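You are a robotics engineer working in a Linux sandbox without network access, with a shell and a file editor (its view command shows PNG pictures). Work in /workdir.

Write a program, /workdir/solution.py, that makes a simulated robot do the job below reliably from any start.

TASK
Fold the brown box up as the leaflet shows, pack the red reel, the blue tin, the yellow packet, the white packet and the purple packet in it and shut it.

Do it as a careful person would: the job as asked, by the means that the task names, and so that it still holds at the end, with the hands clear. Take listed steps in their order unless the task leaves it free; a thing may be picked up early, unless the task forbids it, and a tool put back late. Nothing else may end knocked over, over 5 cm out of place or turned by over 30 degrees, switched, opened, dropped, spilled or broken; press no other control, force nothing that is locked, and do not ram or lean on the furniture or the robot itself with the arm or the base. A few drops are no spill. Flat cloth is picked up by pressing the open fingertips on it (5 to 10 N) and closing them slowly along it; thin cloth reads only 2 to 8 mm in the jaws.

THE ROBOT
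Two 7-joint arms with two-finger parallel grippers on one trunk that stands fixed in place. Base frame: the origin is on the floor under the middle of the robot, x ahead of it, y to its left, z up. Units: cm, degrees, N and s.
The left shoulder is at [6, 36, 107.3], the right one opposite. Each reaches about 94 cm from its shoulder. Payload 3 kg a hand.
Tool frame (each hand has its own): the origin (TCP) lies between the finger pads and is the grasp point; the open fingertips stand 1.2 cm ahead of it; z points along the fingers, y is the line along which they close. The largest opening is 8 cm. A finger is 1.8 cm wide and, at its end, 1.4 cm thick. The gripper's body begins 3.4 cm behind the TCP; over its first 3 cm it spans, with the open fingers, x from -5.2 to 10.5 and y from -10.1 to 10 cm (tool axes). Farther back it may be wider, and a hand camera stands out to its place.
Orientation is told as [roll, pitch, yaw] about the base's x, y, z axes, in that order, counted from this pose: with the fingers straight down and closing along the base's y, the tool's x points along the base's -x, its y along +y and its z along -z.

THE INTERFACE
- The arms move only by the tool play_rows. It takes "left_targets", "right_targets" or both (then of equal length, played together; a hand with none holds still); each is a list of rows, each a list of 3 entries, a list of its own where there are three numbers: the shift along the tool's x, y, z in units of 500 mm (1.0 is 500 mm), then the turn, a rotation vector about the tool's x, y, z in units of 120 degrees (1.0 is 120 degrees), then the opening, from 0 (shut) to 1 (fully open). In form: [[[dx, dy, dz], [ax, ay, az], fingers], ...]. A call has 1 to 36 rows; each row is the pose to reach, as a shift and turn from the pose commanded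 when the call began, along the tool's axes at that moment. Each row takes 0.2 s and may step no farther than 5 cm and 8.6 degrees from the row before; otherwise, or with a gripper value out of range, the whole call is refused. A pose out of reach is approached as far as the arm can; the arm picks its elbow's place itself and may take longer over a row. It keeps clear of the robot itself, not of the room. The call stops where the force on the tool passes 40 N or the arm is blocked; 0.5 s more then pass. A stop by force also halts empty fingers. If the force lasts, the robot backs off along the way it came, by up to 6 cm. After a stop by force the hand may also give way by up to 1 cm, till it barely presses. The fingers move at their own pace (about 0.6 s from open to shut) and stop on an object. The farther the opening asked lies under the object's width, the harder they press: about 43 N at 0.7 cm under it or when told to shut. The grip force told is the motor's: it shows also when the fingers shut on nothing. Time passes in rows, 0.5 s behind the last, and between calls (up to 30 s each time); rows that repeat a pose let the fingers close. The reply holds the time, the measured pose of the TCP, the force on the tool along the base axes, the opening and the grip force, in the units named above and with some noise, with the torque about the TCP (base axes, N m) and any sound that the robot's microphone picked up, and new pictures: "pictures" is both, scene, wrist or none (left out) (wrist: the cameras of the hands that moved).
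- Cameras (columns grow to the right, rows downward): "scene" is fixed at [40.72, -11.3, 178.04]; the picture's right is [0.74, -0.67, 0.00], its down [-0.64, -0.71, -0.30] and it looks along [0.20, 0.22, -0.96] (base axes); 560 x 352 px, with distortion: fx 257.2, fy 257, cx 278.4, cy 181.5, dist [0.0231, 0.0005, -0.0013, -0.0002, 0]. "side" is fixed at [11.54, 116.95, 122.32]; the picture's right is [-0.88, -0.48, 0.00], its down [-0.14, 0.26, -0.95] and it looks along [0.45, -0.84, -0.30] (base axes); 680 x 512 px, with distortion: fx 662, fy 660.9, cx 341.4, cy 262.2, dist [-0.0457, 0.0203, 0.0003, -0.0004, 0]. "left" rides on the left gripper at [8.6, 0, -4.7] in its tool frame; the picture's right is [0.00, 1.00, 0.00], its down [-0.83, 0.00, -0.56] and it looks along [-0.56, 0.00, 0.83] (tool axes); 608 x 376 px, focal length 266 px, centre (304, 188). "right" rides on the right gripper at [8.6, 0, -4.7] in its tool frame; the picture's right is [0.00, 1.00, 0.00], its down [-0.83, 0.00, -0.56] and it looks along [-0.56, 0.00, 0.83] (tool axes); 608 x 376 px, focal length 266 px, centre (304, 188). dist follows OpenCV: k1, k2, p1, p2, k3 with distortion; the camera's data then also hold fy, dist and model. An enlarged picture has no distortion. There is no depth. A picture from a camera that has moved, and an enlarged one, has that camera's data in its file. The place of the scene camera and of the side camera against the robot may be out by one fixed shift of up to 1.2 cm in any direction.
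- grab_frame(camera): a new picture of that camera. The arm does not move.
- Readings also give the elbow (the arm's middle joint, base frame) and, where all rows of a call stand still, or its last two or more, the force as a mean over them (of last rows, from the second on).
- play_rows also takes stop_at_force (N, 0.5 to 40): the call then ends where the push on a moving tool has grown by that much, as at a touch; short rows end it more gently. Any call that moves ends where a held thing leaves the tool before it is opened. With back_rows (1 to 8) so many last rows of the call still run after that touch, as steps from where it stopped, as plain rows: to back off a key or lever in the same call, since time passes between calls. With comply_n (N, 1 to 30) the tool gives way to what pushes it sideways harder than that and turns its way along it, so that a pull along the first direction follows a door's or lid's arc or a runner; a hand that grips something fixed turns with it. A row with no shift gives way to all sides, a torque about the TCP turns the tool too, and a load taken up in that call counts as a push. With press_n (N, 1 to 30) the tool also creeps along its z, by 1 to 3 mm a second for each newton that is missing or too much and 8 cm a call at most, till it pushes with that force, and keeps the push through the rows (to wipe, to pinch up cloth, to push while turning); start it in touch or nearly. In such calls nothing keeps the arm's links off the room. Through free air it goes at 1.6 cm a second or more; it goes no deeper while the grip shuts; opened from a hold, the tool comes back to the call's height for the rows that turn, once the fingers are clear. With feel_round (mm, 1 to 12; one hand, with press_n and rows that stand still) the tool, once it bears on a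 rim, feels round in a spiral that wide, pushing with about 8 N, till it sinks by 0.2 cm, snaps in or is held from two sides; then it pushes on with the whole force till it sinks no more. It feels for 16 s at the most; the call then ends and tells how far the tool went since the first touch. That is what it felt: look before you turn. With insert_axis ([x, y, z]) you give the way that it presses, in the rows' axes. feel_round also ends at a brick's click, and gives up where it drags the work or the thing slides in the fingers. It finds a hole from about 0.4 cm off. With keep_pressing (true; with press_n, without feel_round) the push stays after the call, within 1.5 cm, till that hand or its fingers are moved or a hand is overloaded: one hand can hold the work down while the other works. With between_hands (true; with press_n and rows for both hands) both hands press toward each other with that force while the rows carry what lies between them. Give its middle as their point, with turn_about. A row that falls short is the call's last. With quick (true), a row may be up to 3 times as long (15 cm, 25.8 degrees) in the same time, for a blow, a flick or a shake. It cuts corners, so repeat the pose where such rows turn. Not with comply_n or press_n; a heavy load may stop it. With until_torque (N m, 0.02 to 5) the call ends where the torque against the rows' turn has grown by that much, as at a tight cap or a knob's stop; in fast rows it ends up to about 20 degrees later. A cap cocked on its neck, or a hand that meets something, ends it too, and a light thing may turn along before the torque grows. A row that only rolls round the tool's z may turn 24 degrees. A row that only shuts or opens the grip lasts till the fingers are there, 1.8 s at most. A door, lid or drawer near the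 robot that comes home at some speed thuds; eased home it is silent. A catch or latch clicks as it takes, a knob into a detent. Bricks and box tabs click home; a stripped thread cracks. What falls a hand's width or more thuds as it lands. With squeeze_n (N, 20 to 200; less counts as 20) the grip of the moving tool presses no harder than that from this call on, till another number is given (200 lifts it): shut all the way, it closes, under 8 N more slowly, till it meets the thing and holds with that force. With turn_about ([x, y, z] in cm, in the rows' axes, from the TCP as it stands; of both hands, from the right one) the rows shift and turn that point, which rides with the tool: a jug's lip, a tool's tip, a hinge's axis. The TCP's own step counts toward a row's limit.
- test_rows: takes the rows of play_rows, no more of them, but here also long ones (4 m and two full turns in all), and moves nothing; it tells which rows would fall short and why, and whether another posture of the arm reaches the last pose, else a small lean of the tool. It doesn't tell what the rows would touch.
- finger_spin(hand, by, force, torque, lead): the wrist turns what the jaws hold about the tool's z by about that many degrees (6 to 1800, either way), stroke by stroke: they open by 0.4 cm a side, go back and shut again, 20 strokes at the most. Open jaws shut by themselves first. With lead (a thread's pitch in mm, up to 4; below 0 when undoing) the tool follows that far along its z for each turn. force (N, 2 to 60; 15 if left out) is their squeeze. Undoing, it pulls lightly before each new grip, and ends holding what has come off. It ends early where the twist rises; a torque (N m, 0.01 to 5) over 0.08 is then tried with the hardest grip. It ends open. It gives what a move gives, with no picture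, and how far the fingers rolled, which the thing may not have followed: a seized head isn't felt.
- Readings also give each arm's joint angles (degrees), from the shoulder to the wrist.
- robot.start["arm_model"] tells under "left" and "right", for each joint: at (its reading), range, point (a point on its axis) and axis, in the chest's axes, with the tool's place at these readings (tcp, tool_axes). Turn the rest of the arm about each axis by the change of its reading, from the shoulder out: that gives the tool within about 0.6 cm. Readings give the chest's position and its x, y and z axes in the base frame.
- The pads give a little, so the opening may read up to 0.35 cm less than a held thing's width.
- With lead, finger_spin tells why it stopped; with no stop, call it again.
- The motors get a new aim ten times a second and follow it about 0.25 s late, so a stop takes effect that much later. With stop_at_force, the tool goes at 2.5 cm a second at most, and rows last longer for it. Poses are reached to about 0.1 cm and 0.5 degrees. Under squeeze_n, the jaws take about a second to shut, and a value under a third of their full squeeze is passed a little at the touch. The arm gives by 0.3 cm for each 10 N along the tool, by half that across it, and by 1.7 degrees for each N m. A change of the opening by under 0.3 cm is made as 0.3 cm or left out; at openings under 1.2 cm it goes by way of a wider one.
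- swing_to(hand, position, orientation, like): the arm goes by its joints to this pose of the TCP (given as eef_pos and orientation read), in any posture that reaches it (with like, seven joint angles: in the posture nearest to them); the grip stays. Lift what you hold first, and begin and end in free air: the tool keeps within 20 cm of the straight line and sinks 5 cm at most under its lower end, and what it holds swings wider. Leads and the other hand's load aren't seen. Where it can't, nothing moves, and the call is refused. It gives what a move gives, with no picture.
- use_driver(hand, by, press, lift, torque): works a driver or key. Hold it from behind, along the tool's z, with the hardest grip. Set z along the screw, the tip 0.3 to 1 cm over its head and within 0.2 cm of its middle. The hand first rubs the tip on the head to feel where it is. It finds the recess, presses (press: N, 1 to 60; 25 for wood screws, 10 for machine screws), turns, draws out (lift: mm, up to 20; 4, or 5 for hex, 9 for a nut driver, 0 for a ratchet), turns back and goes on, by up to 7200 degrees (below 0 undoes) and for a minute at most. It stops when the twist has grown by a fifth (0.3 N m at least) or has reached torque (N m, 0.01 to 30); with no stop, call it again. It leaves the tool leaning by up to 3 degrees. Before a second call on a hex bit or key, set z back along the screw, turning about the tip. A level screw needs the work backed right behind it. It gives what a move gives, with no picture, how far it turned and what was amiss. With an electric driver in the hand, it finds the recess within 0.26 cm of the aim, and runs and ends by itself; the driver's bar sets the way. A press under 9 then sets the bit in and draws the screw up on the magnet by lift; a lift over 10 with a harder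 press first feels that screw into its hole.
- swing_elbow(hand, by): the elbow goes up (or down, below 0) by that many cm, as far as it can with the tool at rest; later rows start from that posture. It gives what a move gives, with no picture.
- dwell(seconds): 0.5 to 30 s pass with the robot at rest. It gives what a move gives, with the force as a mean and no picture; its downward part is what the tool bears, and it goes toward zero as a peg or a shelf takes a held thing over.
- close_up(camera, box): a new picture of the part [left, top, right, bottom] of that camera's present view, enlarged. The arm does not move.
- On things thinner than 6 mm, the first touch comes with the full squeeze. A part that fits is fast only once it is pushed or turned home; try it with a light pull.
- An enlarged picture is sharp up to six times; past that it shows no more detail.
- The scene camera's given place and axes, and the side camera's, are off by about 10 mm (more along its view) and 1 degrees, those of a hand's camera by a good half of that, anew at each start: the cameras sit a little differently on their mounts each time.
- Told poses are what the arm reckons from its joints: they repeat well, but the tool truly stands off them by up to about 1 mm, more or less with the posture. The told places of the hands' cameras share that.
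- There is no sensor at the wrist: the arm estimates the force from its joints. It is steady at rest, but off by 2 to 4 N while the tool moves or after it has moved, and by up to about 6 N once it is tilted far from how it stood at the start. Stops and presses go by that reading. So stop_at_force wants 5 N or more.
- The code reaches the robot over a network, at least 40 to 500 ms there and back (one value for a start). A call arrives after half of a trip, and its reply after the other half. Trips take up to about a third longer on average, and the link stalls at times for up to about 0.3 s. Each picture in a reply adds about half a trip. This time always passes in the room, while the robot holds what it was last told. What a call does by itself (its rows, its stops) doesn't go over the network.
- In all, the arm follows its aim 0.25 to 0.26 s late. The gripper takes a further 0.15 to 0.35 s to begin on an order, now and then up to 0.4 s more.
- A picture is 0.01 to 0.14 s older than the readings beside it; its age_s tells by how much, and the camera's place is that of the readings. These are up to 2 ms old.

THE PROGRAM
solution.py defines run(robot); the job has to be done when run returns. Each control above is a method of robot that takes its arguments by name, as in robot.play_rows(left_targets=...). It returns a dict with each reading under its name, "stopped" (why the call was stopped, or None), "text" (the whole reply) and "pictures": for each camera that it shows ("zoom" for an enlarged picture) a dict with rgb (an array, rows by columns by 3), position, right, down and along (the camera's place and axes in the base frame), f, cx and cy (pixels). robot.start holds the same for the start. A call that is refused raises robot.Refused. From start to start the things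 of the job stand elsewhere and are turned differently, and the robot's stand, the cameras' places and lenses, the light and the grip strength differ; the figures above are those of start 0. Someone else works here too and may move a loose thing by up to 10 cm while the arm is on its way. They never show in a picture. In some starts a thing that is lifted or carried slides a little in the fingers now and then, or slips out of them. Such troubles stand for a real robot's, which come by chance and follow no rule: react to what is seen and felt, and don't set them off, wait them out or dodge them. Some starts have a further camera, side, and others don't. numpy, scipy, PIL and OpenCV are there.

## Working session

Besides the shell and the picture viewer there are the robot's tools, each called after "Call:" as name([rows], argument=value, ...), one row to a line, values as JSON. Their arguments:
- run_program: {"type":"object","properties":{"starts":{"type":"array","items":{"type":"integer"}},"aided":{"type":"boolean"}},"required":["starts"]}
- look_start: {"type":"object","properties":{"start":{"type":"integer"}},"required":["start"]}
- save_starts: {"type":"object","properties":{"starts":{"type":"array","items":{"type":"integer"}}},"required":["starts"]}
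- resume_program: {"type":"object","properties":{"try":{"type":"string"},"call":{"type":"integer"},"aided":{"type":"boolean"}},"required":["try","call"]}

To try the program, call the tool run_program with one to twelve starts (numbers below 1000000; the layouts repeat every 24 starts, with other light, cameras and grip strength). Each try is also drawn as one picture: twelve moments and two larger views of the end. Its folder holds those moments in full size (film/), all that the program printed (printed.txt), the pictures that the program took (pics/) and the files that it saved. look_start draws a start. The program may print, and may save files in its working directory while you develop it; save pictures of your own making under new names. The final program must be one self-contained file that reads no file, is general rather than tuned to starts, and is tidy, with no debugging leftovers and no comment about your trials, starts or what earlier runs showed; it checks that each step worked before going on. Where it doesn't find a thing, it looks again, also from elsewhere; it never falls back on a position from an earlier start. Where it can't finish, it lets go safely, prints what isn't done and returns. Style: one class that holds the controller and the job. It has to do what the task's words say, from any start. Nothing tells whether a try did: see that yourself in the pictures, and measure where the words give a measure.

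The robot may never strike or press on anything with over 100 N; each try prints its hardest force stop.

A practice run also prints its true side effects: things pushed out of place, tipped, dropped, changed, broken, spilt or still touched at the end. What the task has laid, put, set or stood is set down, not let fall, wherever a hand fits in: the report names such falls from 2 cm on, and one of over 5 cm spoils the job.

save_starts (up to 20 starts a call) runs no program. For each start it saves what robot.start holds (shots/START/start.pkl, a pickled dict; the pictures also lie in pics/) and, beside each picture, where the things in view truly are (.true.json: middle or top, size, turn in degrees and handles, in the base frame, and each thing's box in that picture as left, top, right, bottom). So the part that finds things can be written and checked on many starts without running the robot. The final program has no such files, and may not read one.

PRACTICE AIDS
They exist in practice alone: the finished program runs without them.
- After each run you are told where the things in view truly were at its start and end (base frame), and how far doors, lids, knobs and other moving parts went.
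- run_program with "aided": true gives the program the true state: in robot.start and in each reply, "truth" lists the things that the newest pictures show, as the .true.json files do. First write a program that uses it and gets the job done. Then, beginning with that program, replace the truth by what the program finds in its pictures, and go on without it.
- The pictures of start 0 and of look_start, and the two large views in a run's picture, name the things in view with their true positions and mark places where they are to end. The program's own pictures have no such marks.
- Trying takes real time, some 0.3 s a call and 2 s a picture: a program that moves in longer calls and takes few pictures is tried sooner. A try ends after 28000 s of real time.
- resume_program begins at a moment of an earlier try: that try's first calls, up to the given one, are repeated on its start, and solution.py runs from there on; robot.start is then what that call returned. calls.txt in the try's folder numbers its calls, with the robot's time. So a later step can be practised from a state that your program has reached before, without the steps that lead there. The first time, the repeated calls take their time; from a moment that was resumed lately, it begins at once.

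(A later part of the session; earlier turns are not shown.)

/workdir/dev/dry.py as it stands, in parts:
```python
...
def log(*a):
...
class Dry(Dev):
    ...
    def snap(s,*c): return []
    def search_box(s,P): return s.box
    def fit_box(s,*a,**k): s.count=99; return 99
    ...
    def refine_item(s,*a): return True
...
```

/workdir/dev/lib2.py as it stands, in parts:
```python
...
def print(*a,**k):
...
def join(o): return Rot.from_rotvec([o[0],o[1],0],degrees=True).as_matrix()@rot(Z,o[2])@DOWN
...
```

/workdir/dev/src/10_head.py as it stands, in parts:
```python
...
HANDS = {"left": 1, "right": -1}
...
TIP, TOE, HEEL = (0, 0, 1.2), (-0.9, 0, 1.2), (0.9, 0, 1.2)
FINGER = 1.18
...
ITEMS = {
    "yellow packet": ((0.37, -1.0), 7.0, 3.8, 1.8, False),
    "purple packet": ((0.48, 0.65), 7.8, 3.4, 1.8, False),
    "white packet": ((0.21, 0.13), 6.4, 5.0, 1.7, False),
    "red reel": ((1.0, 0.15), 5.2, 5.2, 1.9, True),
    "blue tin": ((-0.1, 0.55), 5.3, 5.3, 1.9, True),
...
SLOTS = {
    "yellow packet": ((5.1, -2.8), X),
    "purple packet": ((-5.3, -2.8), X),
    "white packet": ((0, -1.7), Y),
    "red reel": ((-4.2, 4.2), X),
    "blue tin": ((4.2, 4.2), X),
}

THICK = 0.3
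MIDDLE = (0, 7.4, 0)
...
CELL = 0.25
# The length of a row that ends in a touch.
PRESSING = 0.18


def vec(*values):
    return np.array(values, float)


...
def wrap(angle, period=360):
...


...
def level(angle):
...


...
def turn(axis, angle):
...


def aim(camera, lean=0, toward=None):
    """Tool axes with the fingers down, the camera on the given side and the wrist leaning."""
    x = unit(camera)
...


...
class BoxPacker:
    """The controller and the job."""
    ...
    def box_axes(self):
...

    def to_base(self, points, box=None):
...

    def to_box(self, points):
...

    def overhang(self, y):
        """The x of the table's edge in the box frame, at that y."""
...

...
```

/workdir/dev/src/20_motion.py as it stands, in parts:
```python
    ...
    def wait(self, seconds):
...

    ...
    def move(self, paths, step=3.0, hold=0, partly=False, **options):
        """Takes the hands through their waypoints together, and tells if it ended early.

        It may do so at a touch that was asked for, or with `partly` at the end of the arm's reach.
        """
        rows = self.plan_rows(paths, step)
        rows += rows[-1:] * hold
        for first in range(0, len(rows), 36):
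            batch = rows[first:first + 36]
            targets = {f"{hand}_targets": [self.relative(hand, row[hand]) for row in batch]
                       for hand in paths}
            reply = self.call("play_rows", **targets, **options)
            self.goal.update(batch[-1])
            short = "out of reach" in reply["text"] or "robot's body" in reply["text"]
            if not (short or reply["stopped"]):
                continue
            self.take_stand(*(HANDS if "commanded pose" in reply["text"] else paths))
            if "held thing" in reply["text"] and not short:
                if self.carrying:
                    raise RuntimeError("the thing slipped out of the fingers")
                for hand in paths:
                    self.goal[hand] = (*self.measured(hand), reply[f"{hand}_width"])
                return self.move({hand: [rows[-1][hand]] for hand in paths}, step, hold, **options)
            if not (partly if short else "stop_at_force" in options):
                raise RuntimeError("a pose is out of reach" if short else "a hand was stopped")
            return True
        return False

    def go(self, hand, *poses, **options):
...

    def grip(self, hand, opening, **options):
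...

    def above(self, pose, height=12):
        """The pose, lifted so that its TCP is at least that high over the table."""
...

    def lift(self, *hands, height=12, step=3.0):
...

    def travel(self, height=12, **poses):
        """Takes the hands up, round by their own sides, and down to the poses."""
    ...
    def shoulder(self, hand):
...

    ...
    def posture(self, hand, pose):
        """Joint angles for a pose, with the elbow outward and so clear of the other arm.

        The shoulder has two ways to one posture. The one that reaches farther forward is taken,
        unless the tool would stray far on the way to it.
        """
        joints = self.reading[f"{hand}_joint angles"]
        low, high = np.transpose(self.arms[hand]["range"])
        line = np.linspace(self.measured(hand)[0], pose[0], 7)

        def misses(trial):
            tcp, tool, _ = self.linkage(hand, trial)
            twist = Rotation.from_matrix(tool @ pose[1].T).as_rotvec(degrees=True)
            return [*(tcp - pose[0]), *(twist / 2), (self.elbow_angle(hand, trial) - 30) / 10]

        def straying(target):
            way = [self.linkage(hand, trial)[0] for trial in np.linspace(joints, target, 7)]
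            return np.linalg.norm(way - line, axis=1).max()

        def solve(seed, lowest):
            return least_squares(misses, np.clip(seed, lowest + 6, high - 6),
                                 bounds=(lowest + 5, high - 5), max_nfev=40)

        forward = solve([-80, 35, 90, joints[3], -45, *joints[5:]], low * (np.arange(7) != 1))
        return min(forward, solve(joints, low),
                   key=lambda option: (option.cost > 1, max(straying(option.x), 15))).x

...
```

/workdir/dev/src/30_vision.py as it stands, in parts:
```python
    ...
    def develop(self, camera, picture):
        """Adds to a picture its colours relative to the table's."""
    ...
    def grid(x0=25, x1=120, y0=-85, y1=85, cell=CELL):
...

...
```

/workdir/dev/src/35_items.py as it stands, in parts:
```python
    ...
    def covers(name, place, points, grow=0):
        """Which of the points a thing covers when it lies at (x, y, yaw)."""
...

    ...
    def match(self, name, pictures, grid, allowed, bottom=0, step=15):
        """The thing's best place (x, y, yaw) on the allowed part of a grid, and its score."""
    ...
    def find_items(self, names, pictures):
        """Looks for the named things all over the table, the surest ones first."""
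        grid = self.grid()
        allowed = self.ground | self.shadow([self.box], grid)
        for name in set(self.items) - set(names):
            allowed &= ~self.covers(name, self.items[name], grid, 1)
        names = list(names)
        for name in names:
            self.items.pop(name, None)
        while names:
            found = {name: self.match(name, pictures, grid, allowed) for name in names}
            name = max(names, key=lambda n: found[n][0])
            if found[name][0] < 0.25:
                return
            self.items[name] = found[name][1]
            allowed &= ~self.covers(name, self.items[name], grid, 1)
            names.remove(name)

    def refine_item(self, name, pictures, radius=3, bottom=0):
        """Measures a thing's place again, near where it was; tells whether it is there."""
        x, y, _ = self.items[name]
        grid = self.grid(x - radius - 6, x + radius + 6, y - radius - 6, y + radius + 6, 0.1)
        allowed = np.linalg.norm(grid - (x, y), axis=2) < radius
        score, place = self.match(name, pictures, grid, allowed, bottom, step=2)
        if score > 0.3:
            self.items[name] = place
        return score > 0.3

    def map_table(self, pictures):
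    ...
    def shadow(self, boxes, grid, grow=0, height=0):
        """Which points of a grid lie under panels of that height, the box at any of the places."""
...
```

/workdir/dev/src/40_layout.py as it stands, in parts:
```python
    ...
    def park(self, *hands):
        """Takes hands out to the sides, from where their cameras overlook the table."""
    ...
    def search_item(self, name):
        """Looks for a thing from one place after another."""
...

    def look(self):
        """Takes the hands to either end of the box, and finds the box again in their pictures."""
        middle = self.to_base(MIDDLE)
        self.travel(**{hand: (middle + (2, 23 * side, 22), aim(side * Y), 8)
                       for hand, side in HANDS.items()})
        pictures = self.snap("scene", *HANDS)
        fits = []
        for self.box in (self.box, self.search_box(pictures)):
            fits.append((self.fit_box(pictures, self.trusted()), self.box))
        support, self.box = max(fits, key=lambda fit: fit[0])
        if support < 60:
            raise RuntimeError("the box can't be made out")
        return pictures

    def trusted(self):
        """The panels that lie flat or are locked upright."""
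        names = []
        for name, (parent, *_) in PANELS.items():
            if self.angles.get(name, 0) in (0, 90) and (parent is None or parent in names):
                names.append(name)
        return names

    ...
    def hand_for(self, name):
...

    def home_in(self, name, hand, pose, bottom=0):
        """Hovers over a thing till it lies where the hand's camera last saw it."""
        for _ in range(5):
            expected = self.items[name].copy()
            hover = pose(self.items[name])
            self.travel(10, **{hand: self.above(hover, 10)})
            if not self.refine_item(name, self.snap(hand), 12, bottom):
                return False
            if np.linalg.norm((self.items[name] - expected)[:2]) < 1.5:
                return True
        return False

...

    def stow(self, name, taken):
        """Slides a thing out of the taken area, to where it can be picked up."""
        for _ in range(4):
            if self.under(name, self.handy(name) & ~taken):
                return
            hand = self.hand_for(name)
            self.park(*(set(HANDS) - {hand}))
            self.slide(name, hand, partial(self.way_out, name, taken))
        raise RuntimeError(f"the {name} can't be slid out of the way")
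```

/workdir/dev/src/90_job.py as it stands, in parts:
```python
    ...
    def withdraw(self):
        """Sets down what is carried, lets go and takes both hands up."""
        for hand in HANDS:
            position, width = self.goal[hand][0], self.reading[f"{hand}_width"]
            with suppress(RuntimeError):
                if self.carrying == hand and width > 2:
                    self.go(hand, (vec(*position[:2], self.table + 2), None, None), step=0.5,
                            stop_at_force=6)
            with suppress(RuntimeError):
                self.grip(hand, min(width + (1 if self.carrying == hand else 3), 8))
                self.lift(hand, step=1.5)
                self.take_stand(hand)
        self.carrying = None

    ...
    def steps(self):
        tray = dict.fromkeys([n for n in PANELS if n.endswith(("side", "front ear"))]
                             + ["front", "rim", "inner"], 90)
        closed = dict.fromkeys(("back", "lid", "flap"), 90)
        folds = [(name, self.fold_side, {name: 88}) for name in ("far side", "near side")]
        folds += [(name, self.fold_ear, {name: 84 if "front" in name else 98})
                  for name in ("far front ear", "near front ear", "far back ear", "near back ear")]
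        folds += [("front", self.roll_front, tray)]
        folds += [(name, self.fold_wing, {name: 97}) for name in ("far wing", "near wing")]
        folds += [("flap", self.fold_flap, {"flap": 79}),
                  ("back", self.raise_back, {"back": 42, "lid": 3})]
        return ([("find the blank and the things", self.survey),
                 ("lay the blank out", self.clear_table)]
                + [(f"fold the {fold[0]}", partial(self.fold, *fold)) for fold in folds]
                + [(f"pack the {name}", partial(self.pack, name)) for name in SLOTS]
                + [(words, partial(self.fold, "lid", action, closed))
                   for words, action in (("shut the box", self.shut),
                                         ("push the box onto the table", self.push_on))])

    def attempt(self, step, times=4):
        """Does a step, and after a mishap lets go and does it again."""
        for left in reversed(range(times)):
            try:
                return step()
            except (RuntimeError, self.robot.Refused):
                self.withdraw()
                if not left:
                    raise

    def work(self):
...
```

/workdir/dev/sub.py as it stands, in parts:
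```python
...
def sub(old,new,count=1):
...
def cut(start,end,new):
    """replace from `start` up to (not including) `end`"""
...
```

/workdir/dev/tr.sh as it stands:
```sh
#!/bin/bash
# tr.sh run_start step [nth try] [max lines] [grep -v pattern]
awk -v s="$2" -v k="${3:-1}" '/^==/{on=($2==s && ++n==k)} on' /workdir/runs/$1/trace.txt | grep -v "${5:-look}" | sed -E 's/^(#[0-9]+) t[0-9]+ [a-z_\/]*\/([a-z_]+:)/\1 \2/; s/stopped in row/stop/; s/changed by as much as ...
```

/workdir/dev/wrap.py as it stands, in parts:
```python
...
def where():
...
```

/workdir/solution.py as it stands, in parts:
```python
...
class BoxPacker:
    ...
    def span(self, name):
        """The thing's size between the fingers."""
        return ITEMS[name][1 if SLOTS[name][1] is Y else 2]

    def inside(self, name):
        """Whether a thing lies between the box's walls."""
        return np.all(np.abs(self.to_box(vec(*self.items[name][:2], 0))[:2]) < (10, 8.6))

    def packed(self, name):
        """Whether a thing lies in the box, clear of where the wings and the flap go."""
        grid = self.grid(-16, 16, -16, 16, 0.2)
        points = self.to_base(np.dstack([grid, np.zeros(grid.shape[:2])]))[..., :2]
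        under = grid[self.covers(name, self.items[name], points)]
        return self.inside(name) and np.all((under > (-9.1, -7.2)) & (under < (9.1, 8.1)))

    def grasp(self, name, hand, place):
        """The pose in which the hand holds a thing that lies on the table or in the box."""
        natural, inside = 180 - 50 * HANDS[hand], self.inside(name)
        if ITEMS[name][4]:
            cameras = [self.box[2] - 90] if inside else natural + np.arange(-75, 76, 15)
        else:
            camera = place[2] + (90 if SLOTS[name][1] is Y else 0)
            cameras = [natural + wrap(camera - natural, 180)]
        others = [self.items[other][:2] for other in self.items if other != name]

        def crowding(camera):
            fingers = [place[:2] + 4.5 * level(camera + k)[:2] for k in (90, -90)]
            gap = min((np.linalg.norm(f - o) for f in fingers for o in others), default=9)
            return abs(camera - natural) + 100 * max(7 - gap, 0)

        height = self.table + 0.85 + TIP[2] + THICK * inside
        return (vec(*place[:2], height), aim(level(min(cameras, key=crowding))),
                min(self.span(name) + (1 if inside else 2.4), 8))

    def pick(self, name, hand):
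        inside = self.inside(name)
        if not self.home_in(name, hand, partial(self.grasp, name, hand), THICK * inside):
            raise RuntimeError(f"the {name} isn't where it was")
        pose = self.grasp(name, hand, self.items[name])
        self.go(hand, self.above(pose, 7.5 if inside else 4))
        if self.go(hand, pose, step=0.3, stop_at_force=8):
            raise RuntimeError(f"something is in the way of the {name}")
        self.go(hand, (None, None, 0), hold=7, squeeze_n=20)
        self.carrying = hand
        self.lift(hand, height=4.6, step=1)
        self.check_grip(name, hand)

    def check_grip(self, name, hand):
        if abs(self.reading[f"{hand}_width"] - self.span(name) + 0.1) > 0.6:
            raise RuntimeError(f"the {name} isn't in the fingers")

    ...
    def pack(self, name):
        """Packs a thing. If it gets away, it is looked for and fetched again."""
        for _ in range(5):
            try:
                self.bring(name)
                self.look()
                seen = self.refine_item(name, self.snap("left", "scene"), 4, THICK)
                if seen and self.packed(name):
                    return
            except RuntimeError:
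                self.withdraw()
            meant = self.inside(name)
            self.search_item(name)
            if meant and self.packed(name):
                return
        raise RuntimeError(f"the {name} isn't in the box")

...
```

```bash
cd /workdir && ls dev/*.py | tr '\n' ' '; cat > dev/load.py <<'E'
import glob,pickle,numpy as np,sys
np.set_printoptions(suppress=True,linewidth=200,precision=2)
G={}; exec(''.join(open(f).read() for f in sorted(glob.glob('/workdir/dev/src/*.py'))),G); globals().update({k:v for k,v in G.items() if not k.startswith('__')})
def load(f):
    D=pickle.load(open(f,'rb')); d=BoxPacker.__new__(BoxPacker); vars(d).update(D['state']); d.reading=D['reading']; d.D=D; d.T=D['T']
    import os; st=sorted(glob.glob(os.path.dirname(f)+'/state*.pkl'))
    s=pickle.load(open(st[min(1,len(st)-1)],'rb'))[2]; d.ground=s['ground']; d.leaflet=s['leaflet']
    d.P=[d.develop(p['camera'],p) for p in D['pics']]; return d
E
cat > /tmp/t1.py <<'E'
import sys; sys.path.insert(0,'/workdir/dev')
from load import *
for f in sorted(glob.glob('/workdir/runs/07[5-7]_start*/snap*.pkl')):
    D=pickle.load(open(f,'rb'))
    if 'search_item' not in D['where'] or D['state']['edge'] is None: continue
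    d=load(f); grid=d.grid(); out=[]
    for n in ITEMS:
        t=np.array(d.T[n]['centre']); near=np.linalg.norm(grid-t[:2],axis=2); al=d.ground|d.shadow([d.box],grid)
        a=d.match(n,d.P,grid,near<2)[0]; b=d.match(n,d.P,grid,al&(near>7)); inb=np.all(abs(d.to_box(t)[:2])<10)
        out.append(f"{n[0]}{'*' if inb else ''} {a:.2f}/{b[0]:.2f}"+(f"@{b[1][:2].round()}" if b[0]>.2 else ''))
    print(f[14:],*out)
E
python3 /tmp/t1.py
```

```text
dev/build.py dev/dry.py dev/dump.py dev/e1.py dev/e10.py dev/e11.py dev/e12.py dev/e13.py dev/e14.py dev/e15.py dev/e16.py dev/e17.py dev/e18.py dev/e19.py dev/e2.py dev/e20.py dev/e21.py dev/e22.py dev/e3.py dev/e4.py dev/e5.py dev/e6.py dev/e7.py dev/e8.py dev/e9.py dev/geo.py dev/good073.py dev/good075.py dev/lib.py dev/lib2.py dev/mont.py dev/off.py dev/ortho.py dev/outline.py dev/rep.py dev/s1.py dev/s2.py dev/s3.py dev/s4.py dev/s5.py dev/s6.py dev/sub.py dev/sum.py dev/t_cal.py dev/t_col.py dev/t_items.py dev/t_meas.py dev/tile.py dev/wrap.py dev/x_abort.py dev/x_fault.py dev/x_margin.py dev/x_retry.py dev/xt.py 075_start36/snap027.pkl y 0.76/0.30@[ 68. -47.] p 0.73/0.32@[70. 44.] w 0.77/0.51@[120.  61.] r 0.69/0.36@[79. 42.] b 0.80/0.31@[79. 22.]
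075_start39/snap027.pkl y* 0.00/0.32@[ 61. -41.] p 0.66/0.30@[120.  52.] w 0.79/0.49@[120.  53.] r 0.70/0.35@[80. 25.] b 0.79/0.31@[68. 27.]
076_start43/snap037.pkl y* 0.68/0.29@[120. -29.] p* 0.40/0.31@[120.  52.] w* 0.65/0.56@[108. -10.] r 0.68/0.36@[56. 37.] b 0.76/0.29@[63. 24.]
077_start48/snap033.pkl y* 0.73/0.31@[ 61. -41.] p 0.67/0.29@[45.  5.] w 0.78/0.56@[ 99. -18.] r 0.60/0.36@[70. 46.] b 0.73/0.28@[63. 38.]
077_start48/snap035.pkl y 0.20/0.28@[54.  4.] p* 0.68/0.24@[ 72. -34.] w 0.78/0.56@[ 99. -18.] r 0.59/0.36@[70. 47.] b 0.73/0.28@[63. 38.]
077_start48/snap040.pkl y* 0.20/0.29@[56.  6.] p 0.69/0.24@[120.  30.] w 0.78/0.56@[ 99. -18.] r 0.59/0.36@[70. 47.] b 0.72/0.28@[63. 38.]
077_start48/snap042.pkl y* 0.20/0.28@[ 72. -34.] p* 0.00/0.25@[120.  29.] w 0.78/0.56@[ 99. -18.] r 0.59/0.36@[70. 46.] b 0.72/0.28@[63. 38.]
077_start48/snap043.pkl y* 0.20/0.30@[120. -16.] p* 0.00/0.31@[120. -17.] w 0.77/0.56@[26.  6.] r 0.67/0.35@[70. 47.] b 0.71/0.30@[63. 38.]
077_start49/snap031.pkl y* 0.51/0.32@[ 76. -61.] p 0.66/0.24@[60.  6.] w 0.75/0.52@[120.  19.] r 0.62/0.36@[66. 34.] b 0.76/0.29@[75. 31.]
077_start49/snap037.pkl y* 0.68/0.32@[ 76. -61.] p 0.66/0.27@[51.  6.] w 0.76/0.51@[120.  19.] r 0.61/0.36@[66. 34.] b 0.75/0.29@[75. 31.]
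077_start49/snap042.pkl y* 0.68/0.31@[ 76. -61.] p 0.66/0.27@[51.  6.] w 0.76/0.51@[120.  20.] r 0.62/0.36@[66. 34.] b 0.76/0.29@[75. 31.]
077_start49/snap048.pkl y* 0.68/0.31@[ 76. -61.] p 0.66/0.27@[51.  6.] w 0.75/0.50@[120.  19.] r 0.61/0.36@[66. 34.] b 0.76/0.29@[75. 31.]
077_start49/snap053.pkl y* 0.68/0.31@[ 76. -61.] p 0.65/0.27@[51.  6.] w 0.76/0.51@[120.  19.] r 0.62/0.36@[66. 34.] b 0.76/0.29@[75. 31.]
077_start49/snap059.pkl y* 0.68/0.32@[ 76. -61.] p 0.67/0.27@[51.  6.] w 0.76/0.52@[120.  19.] r 0.63/0.36@[66. 34.] b 0.76/0.30@[75. 31.]
077_start49/snap075.pkl y* 0.02/0.23@[120.  19.] p* 0.51/0.23@[120.  18.] w* 0.56/0.51@[120.  19.] r* 0.68/0.24@[120.  20.] b* 0.40/0.24@[120.  20.]
077_start49/snap076.pkl y* 0.02/0.24@[ 98. -51.] p* 0.51/0.20@[ 98. -51.] w* 0.55/0.55@[ 98. -52.] r* 0.68/0.21@[60.  6.] b* 0.40/0.19
077_start49/snap077.pkl y* 0.00/0.23@[120.  20.] p* 0.05/0.22@[120.  20.] w* 0.05/0.52@[120.  20.] r* 0.16/0.25@[120.  20.] b* 0.03/0.25@[120.  20.]
077_start51/snap036.pkl y* 0.00/0.31@[120.  54.] p* 0.27/0.29@[120.  54.] w 0.79/0.63@[54. -3.] r 0.59/0.36@[53. 37.] b 0.66/0.28@[63. 50.]
077_start53/snap037.pkl y* 0.26/0.30@[120.  48.] p* 0.69/0.28@[120.  48.] w* 0.72/0.55@[120.  48.] r 0.69/0.36@[81. 28.] b 0.80/0.30@[76. 19.]
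077_start56/snap029.pkl y* 0.76/0.32@[ 61. -41.] p 0.70/0.31@[51.  6.] w 0.78/0.55@[120. -38.] r 0.64/0.36@[72. 31.] b 0.79/0.31@[61. 34.]
077_start56/snap033.pkl y* 0.77/0.32@[ 61. -41.] p 0.70/0.32@[50.  5.] w 0.78/0.55@[120. -38.] r 0.63/0.36@[72. 31.] b 0.79/0.31@[61. 34.]
077_start56/snap040.pkl y* 0.19/0.30@[120.  45.] p* 0.72/0.30@[120.  44.] w 0.78/0.56@[120. -37.] r 0.63/0.36@[72. 31.] b 0.79/0.30@[61. 34.]
077_start56/snap046.pkl y* 0.32/0.31@[57.  3.] p* 0.75/0.30@[120. -36.] w 0.78/0.54@[120.  45.] r 0.63/0.36@[72. 31.] b 0.79/0.30@[61. 34.]
077_start56/snap052.pkl y* 0.27/0.31@[56.  3.] p* 0.76/0.30@[120.  44.] w 0.78/0.55@[120.  45.] r 0.63/0.36@[72. 31.] b 0.79/0.30@[61. 34.]
077_start59/snap030.pkl y* 0.29/0.30@[ 55. -47.] p 0.70/0.27@[120. -45.] w 0.77/0.52@[120.  53.] r 0.54/0.36@[51. 50.] b 0.75/0.25@[71. 39.]
077_start59/snap040.pkl y* 0.35/0.27@[120. -12.] p* 0.66/0.26@[120. -48.] w* 0.76/0.50@[120.  52.] r 0.56/0.36@[51. 50.] b 0.74/0.26@[56.  1.]
077_start59/snap044.pkl y* 0.44/0.27@[120. -48.] p* 0.66/0.26@[120. -47.] w* 0.76/0.51@[120.  53.] r 0.56/0.36@[51. 50.] b 0.75/0.26@[57.  1.]
077_start59/snap051.pkl y* 0.42/0.26@[57.  4.] p* 0.62/0.27@[120. -13.] w* 0.60/0.51@[120. -36.] r* 0.61/0.25@[57.  4.] b* 0.56/0.25@[57.  4.]
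```

```bash
cd /workdir && cat dev/sub.py
cat > dev/src/60_pack.py <<'E'

    # ---------------------------------------------------------------- packing

    def span(self, name):
        """The thing's size between the fingers."""
        return ITEMS[name][1 if SLOTS[name][1] is Y else 2]

    def spot(self, name):
        """A thing's x and y in the box frame."""
        return self.to_box(vec(*self.items[name][:2], 0))[:2]

    def inside(self, name):
        """Whether a thing lies between the box's walls."""
        return np.all(np.abs(self.spot(name)) < (10, 8.6))

    def packed(self, name):
        """Whether a thing lies in the box, clear of where the wings and the flap go."""
        grid = self.grid(-16, 16, -16, 16, 0.1)
        points = self.to_base(np.dstack([grid, np.zeros(grid.shape[:2])]))[..., :2]
        under = grid[self.covers(name, self.items[name], points)]
        return self.inside(name) and np.all((under > (-9.1, -7.35)) & (under < (9.1, 8.1)))

    def look_inside(self, name):
        """Finds the box again, and looks into it from above; tells whether the thing is there."""
        self.look()
        self.go("left", self.pose((0, 2, 20), aim(-Y, -10), 8))
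        pictures = self.snap("left")
        for other in set(self.items) - {name}:
            if self.inside(other):
                self.refine_item(other, pictures, 4, THICK)
        self.items[name] = self.box.copy()
        return self.refine_item(name, pictures, 10, THICK)

    def grasp(self, name, hand, place):
        """The pose in which the hand holds a thing that lies on the table or in the box."""
        natural, inside = 180 - 50 * HANDS[hand], self.inside(name)
        if ITEMS[name][4]:
            cameras = [self.box[2] - 90] if inside else natural + np.arange(-75, 76, 15)
        else:
            camera = place[2] + (90 if SLOTS[name][1] is Y else 0)
            cameras = [natural + wrap(camera - natural, 180)]
        others = [self.items[other][:2] for other in self.items if other != name]

        def crowding(camera):
            fingers = [place[:2] + 4.5 * level(camera + k)[:2] for k in (90, -90)]
            gap = min((np.linalg.norm(f - o) for f in fingers for o in others), default=9)
            return abs(camera - natural) + 100 * max(7 - gap, 0)

        height = self.table + 0.85 + TIP[2] + THICK * inside
        return (vec(*place[:2], height), aim(level(min(cameras, key=crowding))),
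                min(self.span(name) + (1 if inside else 2.4), 8))

    def fingers_fit(self, name):
        """Whether there is room for the fingers round a thing where it lies in the box."""
        position, axes, opening = self.grasp(name, "left", self.items[name])

        def corners(thickness):
            return position + [(x, side * (opening / 2 + thickness), 0)
                               for x in (-0.9, 0.9) for side in (1, -1)] @ axes.T

        return (np.all(np.abs(self.to_box(corners(1.8))[:, :2]) < (10, 7.9))
                and not any(self.covers(other, self.items[other], corners(FINGER)[:, :2]).any()
                            for other in set(self.items) - {name}))

    def nudge(self, name):
        """Draws a thing that has fallen into the box toward its slot, with a fingertip.

        The box may come along, so the stroke is too short to take it over the table's edge.
        """
        start = self.spot(name)
        stroke = np.clip(1.3 * (SLOTS[name][0] - start), -4, (self.overhang(0) - 2, 4))
        self.travel(left=self.pose((*start, 6), aim(-Y), 0))
        self.go("left", self.pose((*start, 1.8), aim(-Y)), step=0.2, stop_at_force=7)
        height = self.to_box(self.goal["left"][0])[2] - TIP[2] - 0.15
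        self.go("left", self.pose((*start + stroke, height), aim(-Y)), step=0.3, hold=1,
                stop_at_force=20)
        self.lift("left")

    def pick(self, name, hand):
        inside = self.inside(name)
        if not inside and not self.home_in(name, hand, partial(self.grasp, name, hand)):
            raise RuntimeError(f"the {name} isn't where it was")
        pose = self.grasp(name, hand, self.items[name])
        self.go(hand, self.above(pose, 10), self.above(pose, 7.5 if inside else 4))
        if self.go(hand, pose, step=0.3, stop_at_force=8):
            raise RuntimeError(f"something is in the way of the {name}")
        self.go(hand, (None, None, 0), hold=7, squeeze_n=20)
        self.carrying = hand
        self.lift(hand, height=4.6 + THICK * inside, step=1)
        self.check_grip(name, hand)

    def check_grip(self, name, hand):
        if abs(self.reading[f"{hand}_width"] - self.span(name) + 0.1) > 0.6:
            self.carrying = hand if self.reading[f"{hand}_width"] > 1 else None
            raise RuntimeError(f"the {name} isn't in the fingers")

    def put(self, name, hand):
        """Carries a thing low, round the lid and over a wall, and sets it down in its slot."""
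        slot, closing = SLOTS[name]
        axes, lane = aim(HANDS[hand] * (X if closing is Y else -Y)), aim(-X)
        entry, low, high = np.minimum(slot, (-2, -1.7)), 3.6, 7.5
        x, y, _ = self.to_box(self.goal[hand][0])
        way = []
        if not self.inside(name):
            if y > 4:
                way = [self.pose(point, lane) for point in ((min(x, -10), max(y, 30), low),
                                                            (-17.5, 26, high), (-17.5, 4, high))]
                way += [self.pose((-14.5, entry[1], high), axes)]
            elif y < -24:
                way = [self.pose((np.clip(x, -12, -2), -22, low), axes),
                       self.pose((entry[0], -15, high), axes)]
            else:
                way = [self.above(self.goal[hand], high + TIP[2])]
            self.go(hand, *way, self.pose((*entry, high), axes), step=2.5)
            self.check_grip(name, hand)
            way = [self.pose((*entry, low), axes)]
        self.go(hand, *way, self.pose((*slot, low), axes), step=1.2)
        self.check_grip(name, hand)
        self.go(hand, self.pose((*slot, THICK + 0.8), axes), step=0.3, stop_at_force=6)
        self.carrying = None
        self.grip(hand, self.span(name) + 0.7)
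        self.lift(hand, step=1.5)

    def bring(self, name):
        """Slides a thing to where it can be gripped, and puts it into its slot if it can be."""
        if not self.inside(name):
            self.stow(name, np.zeros(self.grid(cell=1).shape[:2], bool))
        hand = self.hand_for(name)
        self.park(*(set(HANDS) - {hand}))
        if self.inside(name) and not self.fingers_fit(name):
            self.nudge(name)
            return False
        self.pick(name, hand)
        self.put(name, hand)
        return True

    def pack(self, name):
        """Packs a thing. If it gets away, it is looked for and fetched again."""
        if self.unfinished == name and not self.look_inside(name):
            self.search_item(name)
        self.unfinished = name
        for _ in range(6):
            try:
                set_down = self.bring(name)
            except RuntimeError:
                self.withdraw()
                set_down = False
            if not self.look_inside(name):
                self.search_item(name)
            elif set_down and self.packed(name):
                return
        if not self.packed(name):
            raise RuntimeError(f"the {name} isn't in the box")

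    def check_packing(self):
        """Packs again what has been pushed out of its place."""
        for name in SLOTS:
            if not self.packed(name):
                self.unfinished = name
                self.pack(name)
E
python3 - <<'E'
import sys; sys.path.insert(0,'/workdir/dev')
from sub import *
sub('''    "yellow packet": ((5.1, -2.8), X),
    "purple packet": ((-5.3, -2.8), X),
    "white packet": ((0, -1.7), Y),
    "red reel": ((-4.2, 4.2), X),
    "blue tin": ((4.2, 4.2), X),
''','''    "red reel": ((-4.2, 4.3), X),
    "blue tin": ((4.2, 4.3), X),
    "yellow packet": ((5.1, -2.8), X),
    "purple packet": ((-5.3, -2.8), X),
    "white packet": ((0, -1.7), Y),
''')
sub('''# The length of a row that ends in a touch.
PRESSING = 0.18
''','''# The length of a row that ends in a touch.
PRESSING = 0.18
# The least score at which a thing counts as seen.
SEEN = 0.42
''')
sub('''        allowed = self.ground | self.shadow([self.box], grid)
''','''        allowed = ndimage.binary_erosion(self.ground & ~self.leaflet, iterations=4)
        allowed &= grid[..., 0] < self.edge + 55
''')
sub("if found[name][0] < 0.25:","if found[name][0] < SEEN:")
sub('''        if score > 0.3:
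            self.items[name] = place
        return score > 0.3
''','''        if score > SEEN:
            self.items[name] = place
        return score > SEEN
''')
cut('    def home_in(self','    def stow(self','''    def home_in(self, name, hand, pose):
        """Hovers over a thing till it lies where the hand's camera last saw it."""
        for _ in range(5):
            expected = self.items[name].copy()
            self.travel(10, **{hand: self.above(pose(expected), 10)})
            if not self.refine_item(name, self.snap(hand), 12):
                return False
            if np.linalg.norm((self.items[name] - expected)[:2]) < 1.5:
                return True
        return False

    def slide(self, name, hand, plan):
        """Presses a fingertip on a thing and draws it along the planned way, if it is there."""
        def on_top(place, depth=0.25):
            inward = self.shoulder(hand)[:2] - place[:2]
            reach = np.linalg.norm(inward)
            point = vec(*(place[:2] + inward / reach * np.clip(reach - 85, 0, 1.2)),
                        self.table + ITEMS[name][3] - depth)
            axes = aim(-X, lean, vec(*inward, 0))
            return point - axes @ HEEL, axes, 0

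        farthest = np.linalg.norm(plan() - self.shoulder(hand)[:2], axis=1).max()
        lean = np.clip(2.6 * (farthest - 74), 6, 31)
        if not self.home_in(name, hand, on_top):
            return self.search_item(name)
        way = plan()
        self.go(hand, on_top(way[0], -1))
        self.go(hand, on_top(way[0]), step=0.3, hold=1)
        self.go(hand, *map(on_top, way), step=0.3, hold=1, stop_at_force=20)
        self.lift(hand, height=10)
        self.items[name][:2] = way[-1]
        if not self.refine_item(name, self.snap(hand), 12):
            self.search_item(name)

''')
cut('    def look(self):','    def trusted(self','''    def look(self):
        """Takes the hands to either end of the box, and finds the box again in their pictures."""
        guess = self.box
        for _ in range(2):
            middle = self.to_base(MIDDLE, guess)
            self.travel(**{hand: (middle + (2, 23 * side, 22), aim(side * Y), 8)
                           for hand, side in HANDS.items()})
            pictures, before, fits = self.snap("scene", *HANDS), self.box, []
            for self.box in (guess, self.search_box(pictures)):
                fits.append((self.fit_box(pictures, self.trusted()), self.box))
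            support, self.box = max(fits, key=lambda fit: fit[0])
            if support > 60:
                return pictures
            self.box = before
            self.park(*HANDS)
            guess = self.search_box(self.snap("scene", *HANDS))
        raise RuntimeError("the box can't be made out")

''')
sub('''                if self.carrying:
                    raise RuntimeError("the thing slipped out of the fingers")
''','''                if self.carrying:
                    self.carrying = None
                    raise RuntimeError("the thing slipped out of the fingers")
''')
sub("if self.carrying == hand and width > 2:","if self.carrying == hand:")
sub("min(width + (1 if self.carrying == hand else 3), 8)","min(width + (1 if self.unfinished in ITEMS else 3), 8)")
sub('''for name in SLOTS]
''','''for name in SLOTS]
                + [("check the packing", self.check_packing)]
''')
sub("max(straying(option.x), 15)","max(straying(option.x), 12)")
E
grep -n "pin(0.95)\|def crease\|def fold_side" -A1 dev/src/50_fold.py; sed -n 1,60p dev/dry.py
```

```text
import glob
def sub(old,new,count=1):
    hits=[f for f in sorted(glob.glob('/workdir/dev/src/*.py')) if old in open(f).read()]
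    assert len(hits)==1 and (count==0 or open(hits[0]).read().count(old)==count),(old[:60],hits)
    s=open(hits[0]).read(); open(hits[0],'w').write(s.replace(old,new))
def cut(start,end,new):
    """replace from `start` up to (not including) `end`"""
    hits=[f for f in sorted(glob.glob('/workdir/dev/src/*.py')) if start in open(f).read()]
    assert len(hits)==1,(start,hits)
    s=open(hits[0]).read(); i=s.index(start); j=s.index(end,i+1) if end else len(s); open(hits[0],'w').write(s[:i]+new+s[j:])
46:    def crease(self, name, hinge, width, top, opening, pin):
47-        """Bends a panel to `top` and holds it there, as card springs about halfway back.
--
61:        self.go(hold, pin(0.95), step=PRESSING, hold=1)
62-        self.go(push, ready, under, *(ramp(radius, a) for a in sweep(start, top - 24)), step=0.7)
--
72:    def fold_side(self, name):
73-        out = PANELS[name][2]
"""geometry dry run with a fake robot: dry.py layout"""
import sys,os,pickle,types,glob,subprocess
sys.path.insert(0,'/workdir/dev'); os.chdir('/workdir'); from sum import truth
src=''.join(open(f).read() for f in sorted(glob.glob('dev/src/*.py')))+open('dev/wrap.py').read()+'FIRST,LAST,TRACE,DUMP,GUARD,STATE=1,None,[],0,1,None\n'
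exec(src)
def log(*a):
    if not str(a[0]).startswith('==') or not os.environ.get('Q'): print(*a)
class Fake:
    class Refused(Exception): pass
    def __init__(s,n):
        s.start=pickle.load(open(f'/workdir/shots/{n}/start.pkl','rb')); s.r=dict(s.start); s.r['text']='click'; s.r['stopped']=None; s.far={}; s.q={h:np.array([-64,28,88,132,-37,53,-43.]) for h in HANDS}; s.bad={}
    def play_rows(s,**a):
        for h in HANDS:
            rows=a.get(h+'_targets')
            if not rows: continue
            p=np.array(s.r[h+'_eef_pos']); R=Rotation.from_euler('xyz',s.r[h+'_orientation'],degrees=True).as_matrix()@DOWN
            prev=np.zeros(3),Rotation.identity()
            for d,t,w in rows:
                cur=np.array(d)*50,Rotation.from_rotvec(np.array(t)*120,degrees=True)
                assert np.linalg.norm(cur[0]-prev[0])<5 and np.degrees((prev[1].inv()*cur[1]).magnitude())<8.6; prev=cur
                q=p+R@cur[0]; S=R@cur[1].as_matrix(); v=q-S[:,2]*20.7-(6,36*HANDS[h],107.3); ax=v@S[:,2]; rad=np.linalg.norm(v-ax*S[:,2])
                reach=np.hypot(ax,rad-8.8); k=(h,where())
                if reach>70.3 and reach>s.far.get(k,0)+.3: s.far[k]=reach; print(f'   reach {reach:.1f}',*k)
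                if IK:
                    def m(j):
                        t,Rj,_=s.d.linkage(h,j); return [*(t-q),*(Rotation.from_matrix(Rj@S.T).as_rotvec(degrees=True)/2),(BoxPacker.elbow_angle(s.d,h,j)-30)/10]
                    j=s.q[h]=least_squares(m,s.q[h],method='lm',max_nfev=40).x; lo,hi=np.transpose(s.d.arms[h]['range']); mg=np.minimum(j-lo,hi-j); mg[[0,2]]=99
                    if mg.min()<min(14,s.bad.get((s.d.step,h),(99,))[0]): s.bad[(s.d.step,h)]=(round(mg.min()),k[1],'J%d'%(mg.argmin()+1),j.round())
            s.r[h+'_eef_pos']=q; s.r[h+'_orientation']=Rotation.from_matrix(S@DOWN).as_euler('xyz',degrees=True); s.r[h+'_width']=w*8; N=len(rows)
        s.r['t']+=N*.2+.8; return dict(s.r)
    def dwell(s,seconds): s.r['t']+=seconds; return dict(s.r)
PARTS=['palm','body','block','camera','arm','flange','plug','wrist','tip','finger','tip','finger']
def panel_points(c):
    c=c.reshape(2,-1,3).mean(0); m=c.mean(0); E=np.concatenate([np.linspace(a,b,int(np.linalg.norm(a-b)/.4)+2) for a,b in zip(c,np.roll(c,-1,0))])
    return np.concatenate([E]+[(m+(E-m)*k)[::3] for k in(.8,.55,.3)])
class Dry(Dev):
    near={}
    def plan_rows(s,paths,step):
        rows=super().plan_rows(paths,step); w=where()
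        if not os.environ.get('GEO') or not s.edge: return rows
        act=[n for n in PANELS if s.step.endswith('the '+n)]+['back']*s.step.startswith('shut')
        if 'look' in w or 'lay_out' in w: act=[]
        if w.endswith('shut/travel') or w.endswith('ear/travel'): act=[]
        for n,(par,*_) in PANELS.items():
            if par in act: act.append(n)
        P={n:s.to_base(panel_points(c)) for n,c in solids(s.angles).items() if n not in act}
        for row in rows:
            for h,(p,R,o) in row.items():
                B=hand_boxes(o)
                for n,pts in P.items():
                    L=(pts-p)@R; D=np.maximum(B[None,:,:,0]-L[:,None],L[:,None]-B[None,:,:,1]); d=(np.linalg.norm(np.maximum(D,0),axis=2)+np.minimum(D.max(2),0)).min(0)-.15
                    for k in np.flatnonzero(d<.35):
                        if PARTS[k]!='tip' or w.endswith('travel'): key=(s.step,w.split('/')[-1],h,PARTS[k],n); s.near[key]=min(s.near.get(key,9),d[k])
                C=(cloud(o)@R.T+p).reshape(len(B),-1,3); d=np.maximum(C[...,2]-s.table,s.edge-C[...,0]).min(1)
                for k in np.flatnonzero(d<.5):
                    if PARTS[k]!='tip': key=(s.step,w.split('/')[-1],h,PARTS[k],'TABLE'); s.near[key]=min(s.near.get(key,9),d[k])
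        return rows
    def spread_elbow(s,h): pass
    def elbow_angle(s,h,j): return 30
    def snap(s,*c): return []
```

```bash
cd /workdir && grep -H "passed its limit\|blocked" runs/07[567]_start*/trace.txt | sed -E 's/runs\///; s/\/trace.txt//; s/ t[0-9]+ / /; s/stopped in row/row/; s/passed its limit at//' | cut -c1-200 | grep -v "077_start48"; for r in 076_start42 076_start44; do W=150 dev/tr.sh $r 3 1 14; done
```

```text
075_start36:#68 crease:1000 R(-12.4,5.1,4.2) F-1,2,2 w3.1 e32 B49.9,2.0,74.5,180,5 lBaEa=-2 lSi=49 ! row 17 (left hand):  40 N 
075_start37:#104 crease:1000 R(-11.6,4.9,4.5) F-2,0,-3 w3.1 e57 B50.6,2.0,74.9,179,9 lSi=64 ! row 18 (left hand):  40 N 
075_start39:#180 latch_front:1116 L(3.0,-7.6,1.0) F1,1,1 w2.7 e7 B50.7,1.8,74.2,179,0  ! row 7 (left hand):  67 N 
075_start40:#88 crease:1000 R(-12.2,5.0,4.1) F-1,-0,-2 w3.1 e57 B49.7,2.0,74.9,180,11 lSi=46 ! row 17 (left hand):  40 N 
075_start40:#124 crease:1000 L(7.2,0.2,2.8) F-2,1,8 w3.1 e30 B50.5,2.0,74.1,179,0 rBaEa=-5 rFrEa=-5 rSi=137 ! row 4 (right hand):  40 N 
075_start40:#210 fold_ear:1046 L(0.1,-7.0,0.4) F2,-1,0 w7.8 e28 B50.7,1.9,74.2,-180,0  ! row 5 (left hand):  40 N 
075_start40:#257 latch_front:1116 L(3.0,-7.5,0.9) F1,2,3 w3.4 e9 B51.1,2.1,74.2,-180,0 InWa=58 WaTo=96 ! row 7 (left hand):  97 N 
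076_start42:#138 fold_ear:1063 L(9.0,-9.1,3.6) F-0,1,-0 w3.3 e23 B53.9,-1.5,74.2,168,0 BaWa=3 FrWa=-2 rFrEa=17 rSi=86 WaTo=-0 ! row 3 (left hand):  40 N 
076_start45:#106 crease:1012 L(7.4,-0.0,2.8) F1,2,6 w3.1 e32 B51.2,2.0,74.1,178,0 rFrEa=-5 rSi=136 ! row 4 (right hand):  42 N 
076_start46:#215 latch_front:1139 L(3.2,-8.1,1.0) F-2,2,0 w3.0 e9 InWa=72 WaTo=90 ! row 2 (left hand):  40 N 
076_start47:#109 crease:1012 L(7.3,0.1,2.9) F0,1,6 w3.0 e35 B51.1,1.8,74.1,180,0 rFrEa=-4 rSi=136 ! row 4 (right hand):  40 N 
077_start49:#193 latch_front:1145 L(3.1,-7.6,3.7) F-0,-1,6 w2.4 e10 B55.7,2.1,74.1,-180,0  ! row 7 (left hand):  41 N 
077_start51:#97 crease:1027 L(13.3,0.0,3.5) F1,1,-2 w3.2 e31 B51.2,2.4,74.7,177,3 rSi=46 ! row 29 (right hand):  40 N 
077_start51:#279 crease:1027 R(-11.8,23.9,3.4) F-2,0,1 w4.1 e50 B50.3,1.8,74.7,179,5 BaWa=2 lLiWi=59 ! row 16 (left hand):  40 N 
077_start53:#86 crease:1028 L(7.3,0.1,2.9) F3,-2,5 w2.9 e29 B50.7,2.3,74.1,-179,0 rFrEa=-5 rSi=136 ! row 7 (right hand):  43 N 
077_start56:#609 shut:1221 L(-0.1,-5.9,7.1) F1,-0,6 w4.9 e41 B50.5,-1.2,74.1,-177,0  ! row 26 (left hand):  42 N 
077_start56:#634 shut:1219 R(-0.4,3.1,7.3) F-1,1,-1 w6.0 e5 B50.4,-1.2,74.1,-177,0 Li=76 LiFl=79 ! row 6 (right hand):  42 N 
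077_start56:#660 shut:1221 L(-0.2,-5.9,7.1) F0,2,7 w4.9 e42 B50.5,-1.2,74.1,-177,0 rBaEa=92 ! row 27 (left hand):  42 N 
077_start59:#153 fold_ear:1075 L(-0.1,-7.0,0.5) F-0,-0,1 w7.8 e28 B50.8,2.0,74.2,178,0  ! row 5 (left hand):  40 N 
077_start59:#525 shut:1221 L(-0.0,-5.9,7.1) F1,-0,8 w4.9 e50 B51.6,0.4,74.1,174,0 lBaEa=95 ! row 26 (left hand):  42 N 
077_start59:#551 shut:1221 L(0.0,-6.0,7.1) F0,-2,9 w5.1 e51 B51.7,0.6,74.1,174,0  ! row 26 (left hand):  43 N 
077_start59:#577 shut:1221 L(-0.2,-6.0,7.2) F-3,1,7 w4.9 e51 B51.3,0.7,74.1,174,0  ! row 26 (left hand):  44 N 
== 3 fold the near side
#104 travel:321 L(17.8,0.0,11.0) F1,2,0 w3.1 e18 R(-4.6,1.0,10.8) F-1,3,5 w7.9 e49 
#105 travel:328 L(17.9,-0.0,3.1) F1,1,0 w3.1 e31 R(-4.5,0.9,1.1) F1,3,3 w7.9 e50 
#106 t268 crease:1011 R(-4.6,0.9,0.4) F3,6,22 w7.9 e50 
#107 t276 crease:1012 L(8.0,0.0,3.2) F4,2,4 w3.1 e31 B50.1,1.8,74.1,179,0 rBaEa=-2 rSi=130
#108 t278 crease:1012 L(6.8,0.1,2.4) F14,0,5 w3.1 e31 B50.5,1.8,74.1,179,0 rBaEa=-20 rFrEa=-20 rSi=144
#109 wait:1015 L(6.7,0.1,2.3) F12,1,4 w3.1 e31 R(-5.0,0.9,0.4) F-4,3,20 w7.9 e50 rBaEa=-25 rFrEa=-25
#110 t286 crease:1017 L(12.4,-0.0,3.9) F1,2,1 w3.1 e29 rBaEa=-11 rFrEa=-11 rSi=85
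#111 t289 crease:1019 L(13.1,0.0,11.0) F1,2,0 w3.1 e18 R(-4.5,1.0,10.8) F0,3,2 w7.9 e49 B50.3,1.8,74.1,179,0 
== 3 fold the near side
#97 travel:321 L(17.9,0.1,11.1) F0,-2,0 w3.1 e21 R(-4.5,1.0,10.9) F2,-1,0 w7.9 e50 
#98 travel:328 L(17.9,0.0,3.1) F0,-1,1 w3.1 e32 R(-4.5,0.9,1.2) F2,-1,0 w7.9 e51 
#99 t246 crease:1011 R(-4.6,0.9,0.4) F6,4,19 w7.9 e51 
#100 t254 crease:1012 L(8.0,0.1,3.2) F2,-1,2 w3.1 e31 B50.7,2.1,74.1,178,0 rBaEa=-3 rSi=129
#101 t256 crease:1012 L(6.8,0.2,2.5) F13,-1,3 w3.1 e33 B51.0,2.1,74.1,178,0 rBaEa=-18 rFrEa=-18 rSi=144
#102 wait:1015 L(6.7,0.2,2.5) F9,0,3 w3.1 e33 R(-5.0,0.8,0.3) F-6,-1,14 w7.9 e51 rBaEa=-23 rFrEa=-23
#103 t264 crease:1017 L(12.3,0.1,3.9) F0,-1,1 w3.1 e31 B50.9,2.1,74.1,178,0 rBaEa=-10 rFrEa=-10 rSi=84
#104 t267 crease:1019 L(13.0,0.0,11.1) F-1,0,-1 w3.1 e20 R(-4.5,1.0,10.9) F1,-1,0 w7.9 e50 B50.8,2.0,74.1,178,0 
```

```bash
cd /workdir && python3 - <<'E'
import sys; sys.path.insert(0,'/workdir/dev')
from sub import *
sub("def attempt(self, step, times=4)","def attempt(self, step, times=6)")
E
cat > dev/x_fault.py <<'E'

def MAIN(d):
    rng=np.random.default_rng(int(abs(d.T['brown box']['centre'][0]*1000+d.T['brown box']['centre'][1]*10))+1)
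    drops=set(rng.choice(list(ITEMS),3,replace=False)); aborts={'shut the box':int(rng.integers(4,11))}
    log('  FAULTS !',*drops,aborts); go=d.go; check=d.check_grip; cnt={}
    def go2(h,*p,**k):
        w=where()
        if d.step in aborts and not any(x in w for x in('look','lay_out','withdraw')):
            cnt[d.step]=cnt.get(d.step,0)+1
            if cnt[d.step]==aborts[d.step]: raise RuntimeError('injected')
        return go(h,*p,**k)
    def check2(name,h):
        check(name,h)
        if name not in drops or not where().endswith('put'): return
        drops.discard(name); p=d.to_box(d.goal[h][0]+d.goal[h][1]@TIP); A=d.box_axes().T@d.goal[h][1]
        if h=='left': p[1]=rng.uniform(-11,-1.7)
        else: p[0]=rng.uniform(-12,p[0])
        go(h,d.pose(p,turn(Z,rng.uniform(-10,10))@A)); d.carrying=None; d.grip(h,8); d.wait(1); t=d.T[name]
        log(f'  DROP ! {name} at {p[:2]} ->',d.to_box(t['centre']).round(1),t['yaw'],t['tilt']); raise RuntimeError('dropped')
    d.go=go2; d.check_grip=check2; d.work()
E
sed -n 60,100p dev/dry.py
```

```text
    def snap(s,*c): return []
    def search_box(s,P): return s.box
    def fit_box(s,*a,**k): s.count=99; return 99
    def tr(s,*a): pass
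    def refine_item(s,*a): return True
    def check_grip(s,*a): pass
    def packed(s,n): return True
    def measure(s,n,*a): return s.angles[n]
    def slide(s,n,h,plan,*a):
        w=plan(); print(f'   slide {n} {h} {w[0].round()} -> {w[-1].round()} {len(w)}'); super().slide(n,h,plan,*a)
    def drag(s,p): print('   drag',p[0].round(),p[-1].round()); super().drag(p); s.box=p[0]+(p[-1]-p[0])/1.05
if __name__=='__main__':
  IK=os.environ.get('IK'); EDGE=os.environ.get('EDGE')
  LAST=int(sys.argv[1]) or None
  for n in map(int,sys.argv[2:]):
    T=truth(n); d=Dry(Fake(n)); d.table=74.; d.box=vec(*T['brown box']['centre'][:2],T['brown box']['yaw'])
    sc=d.develop('scene',d.robot.start['pictures']['scene']); d.edge=float(EDGE or d.find_edge([sc])); d.robot.d=d; d.step=''; d.map_table([sc])
    g=d.grid(); rows=d.ground[(g[:,0,0]>d.edge+5)&(g[:,0,0]<d.edge+40)].mean(0)>.2; d.ground=rows&(g[...,0]>d.edge)&~d.leaflet
    d.items={k:vec(*T[k]['centre'][:2],T[k]['yaw']) for k in ITEMS}; print('LAYOUT',n,round(d.edge,1)); os.chdir('/tmp')
    d.park(*HANDS); d.work(); os.chdir('/workdir')
    for k,v in d.near.items(): print('  near',*k,round(v,1))
    for k,v in d.robot.bad.items(): print('  limit',*k,*v)
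```

```bash
cd /workdir && python3 - <<'E'
s=open('dev/dry.py').read()
s=s.replace("    def check_grip(s,*a): pass\n","    def check_grip(s,*a): pass\n    def look_inside(s,n):\n        super().look_inside(n); s.items[n]=vec(*s.to_base((*SLOTS[n][0],0))[:2],s.box[2]+90); return True\n")
open('dev/dry.py','w').write(s)
E
(Q=1 GEO=1 EDGE=51.2 python3 dev/dry.py 0 3 | grep -v "! " | grep -i "pack\|put\|pick\|look_in\|Traceback\|Error\|END\|Stopped\|shut\." | cut -c1-150 | head -30; Q=1 IK=1 EDGE=46.0 python3 dev/dry.py 0 20 | grep -v "! " | grep -i "pack\|put\|pick\|look_in\|Traceback\|Error\|END\|Stopped" | cut -c1-150 | head -30) 2>&1
```

```text
  #2 WITHDRAW there is no room for the purple packet ['f', 'clear_table', 'lay_out', 'stow', 'slide', 'way_out']
  #7 WITHDRAW there is no room for the purple packet ['f', 'clear_table', 'lay_out', 'stow', 'slide', 'way_out']
  #12 WITHDRAW there is no room for the purple packet ['f', 'clear_table', 'lay_out', 'stow', 'slide', 'way_out']
  #17 WITHDRAW there is no room for the purple packet ['f', 'clear_table', 'lay_out', 'stow', 'slide', 'way_out']
  #22 WITHDRAW there is no room for the purple packet ['f', 'clear_table', 'lay_out', 'stow', 'slide', 'way_out']
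  #27 WITHDRAW there is no room for the purple packet ['f', 'clear_table', 'lay_out', 'stow', 'slide', 'way_out']
Stopped, as there is no room for the purple packet. Not done: lay the blank out, fold the far side, fold the near side, fold the far front ear, fold t
   slide white packet right [ 60. -29.] -> [ 60. -41.] 13
The box is folded, packed and shut.
```

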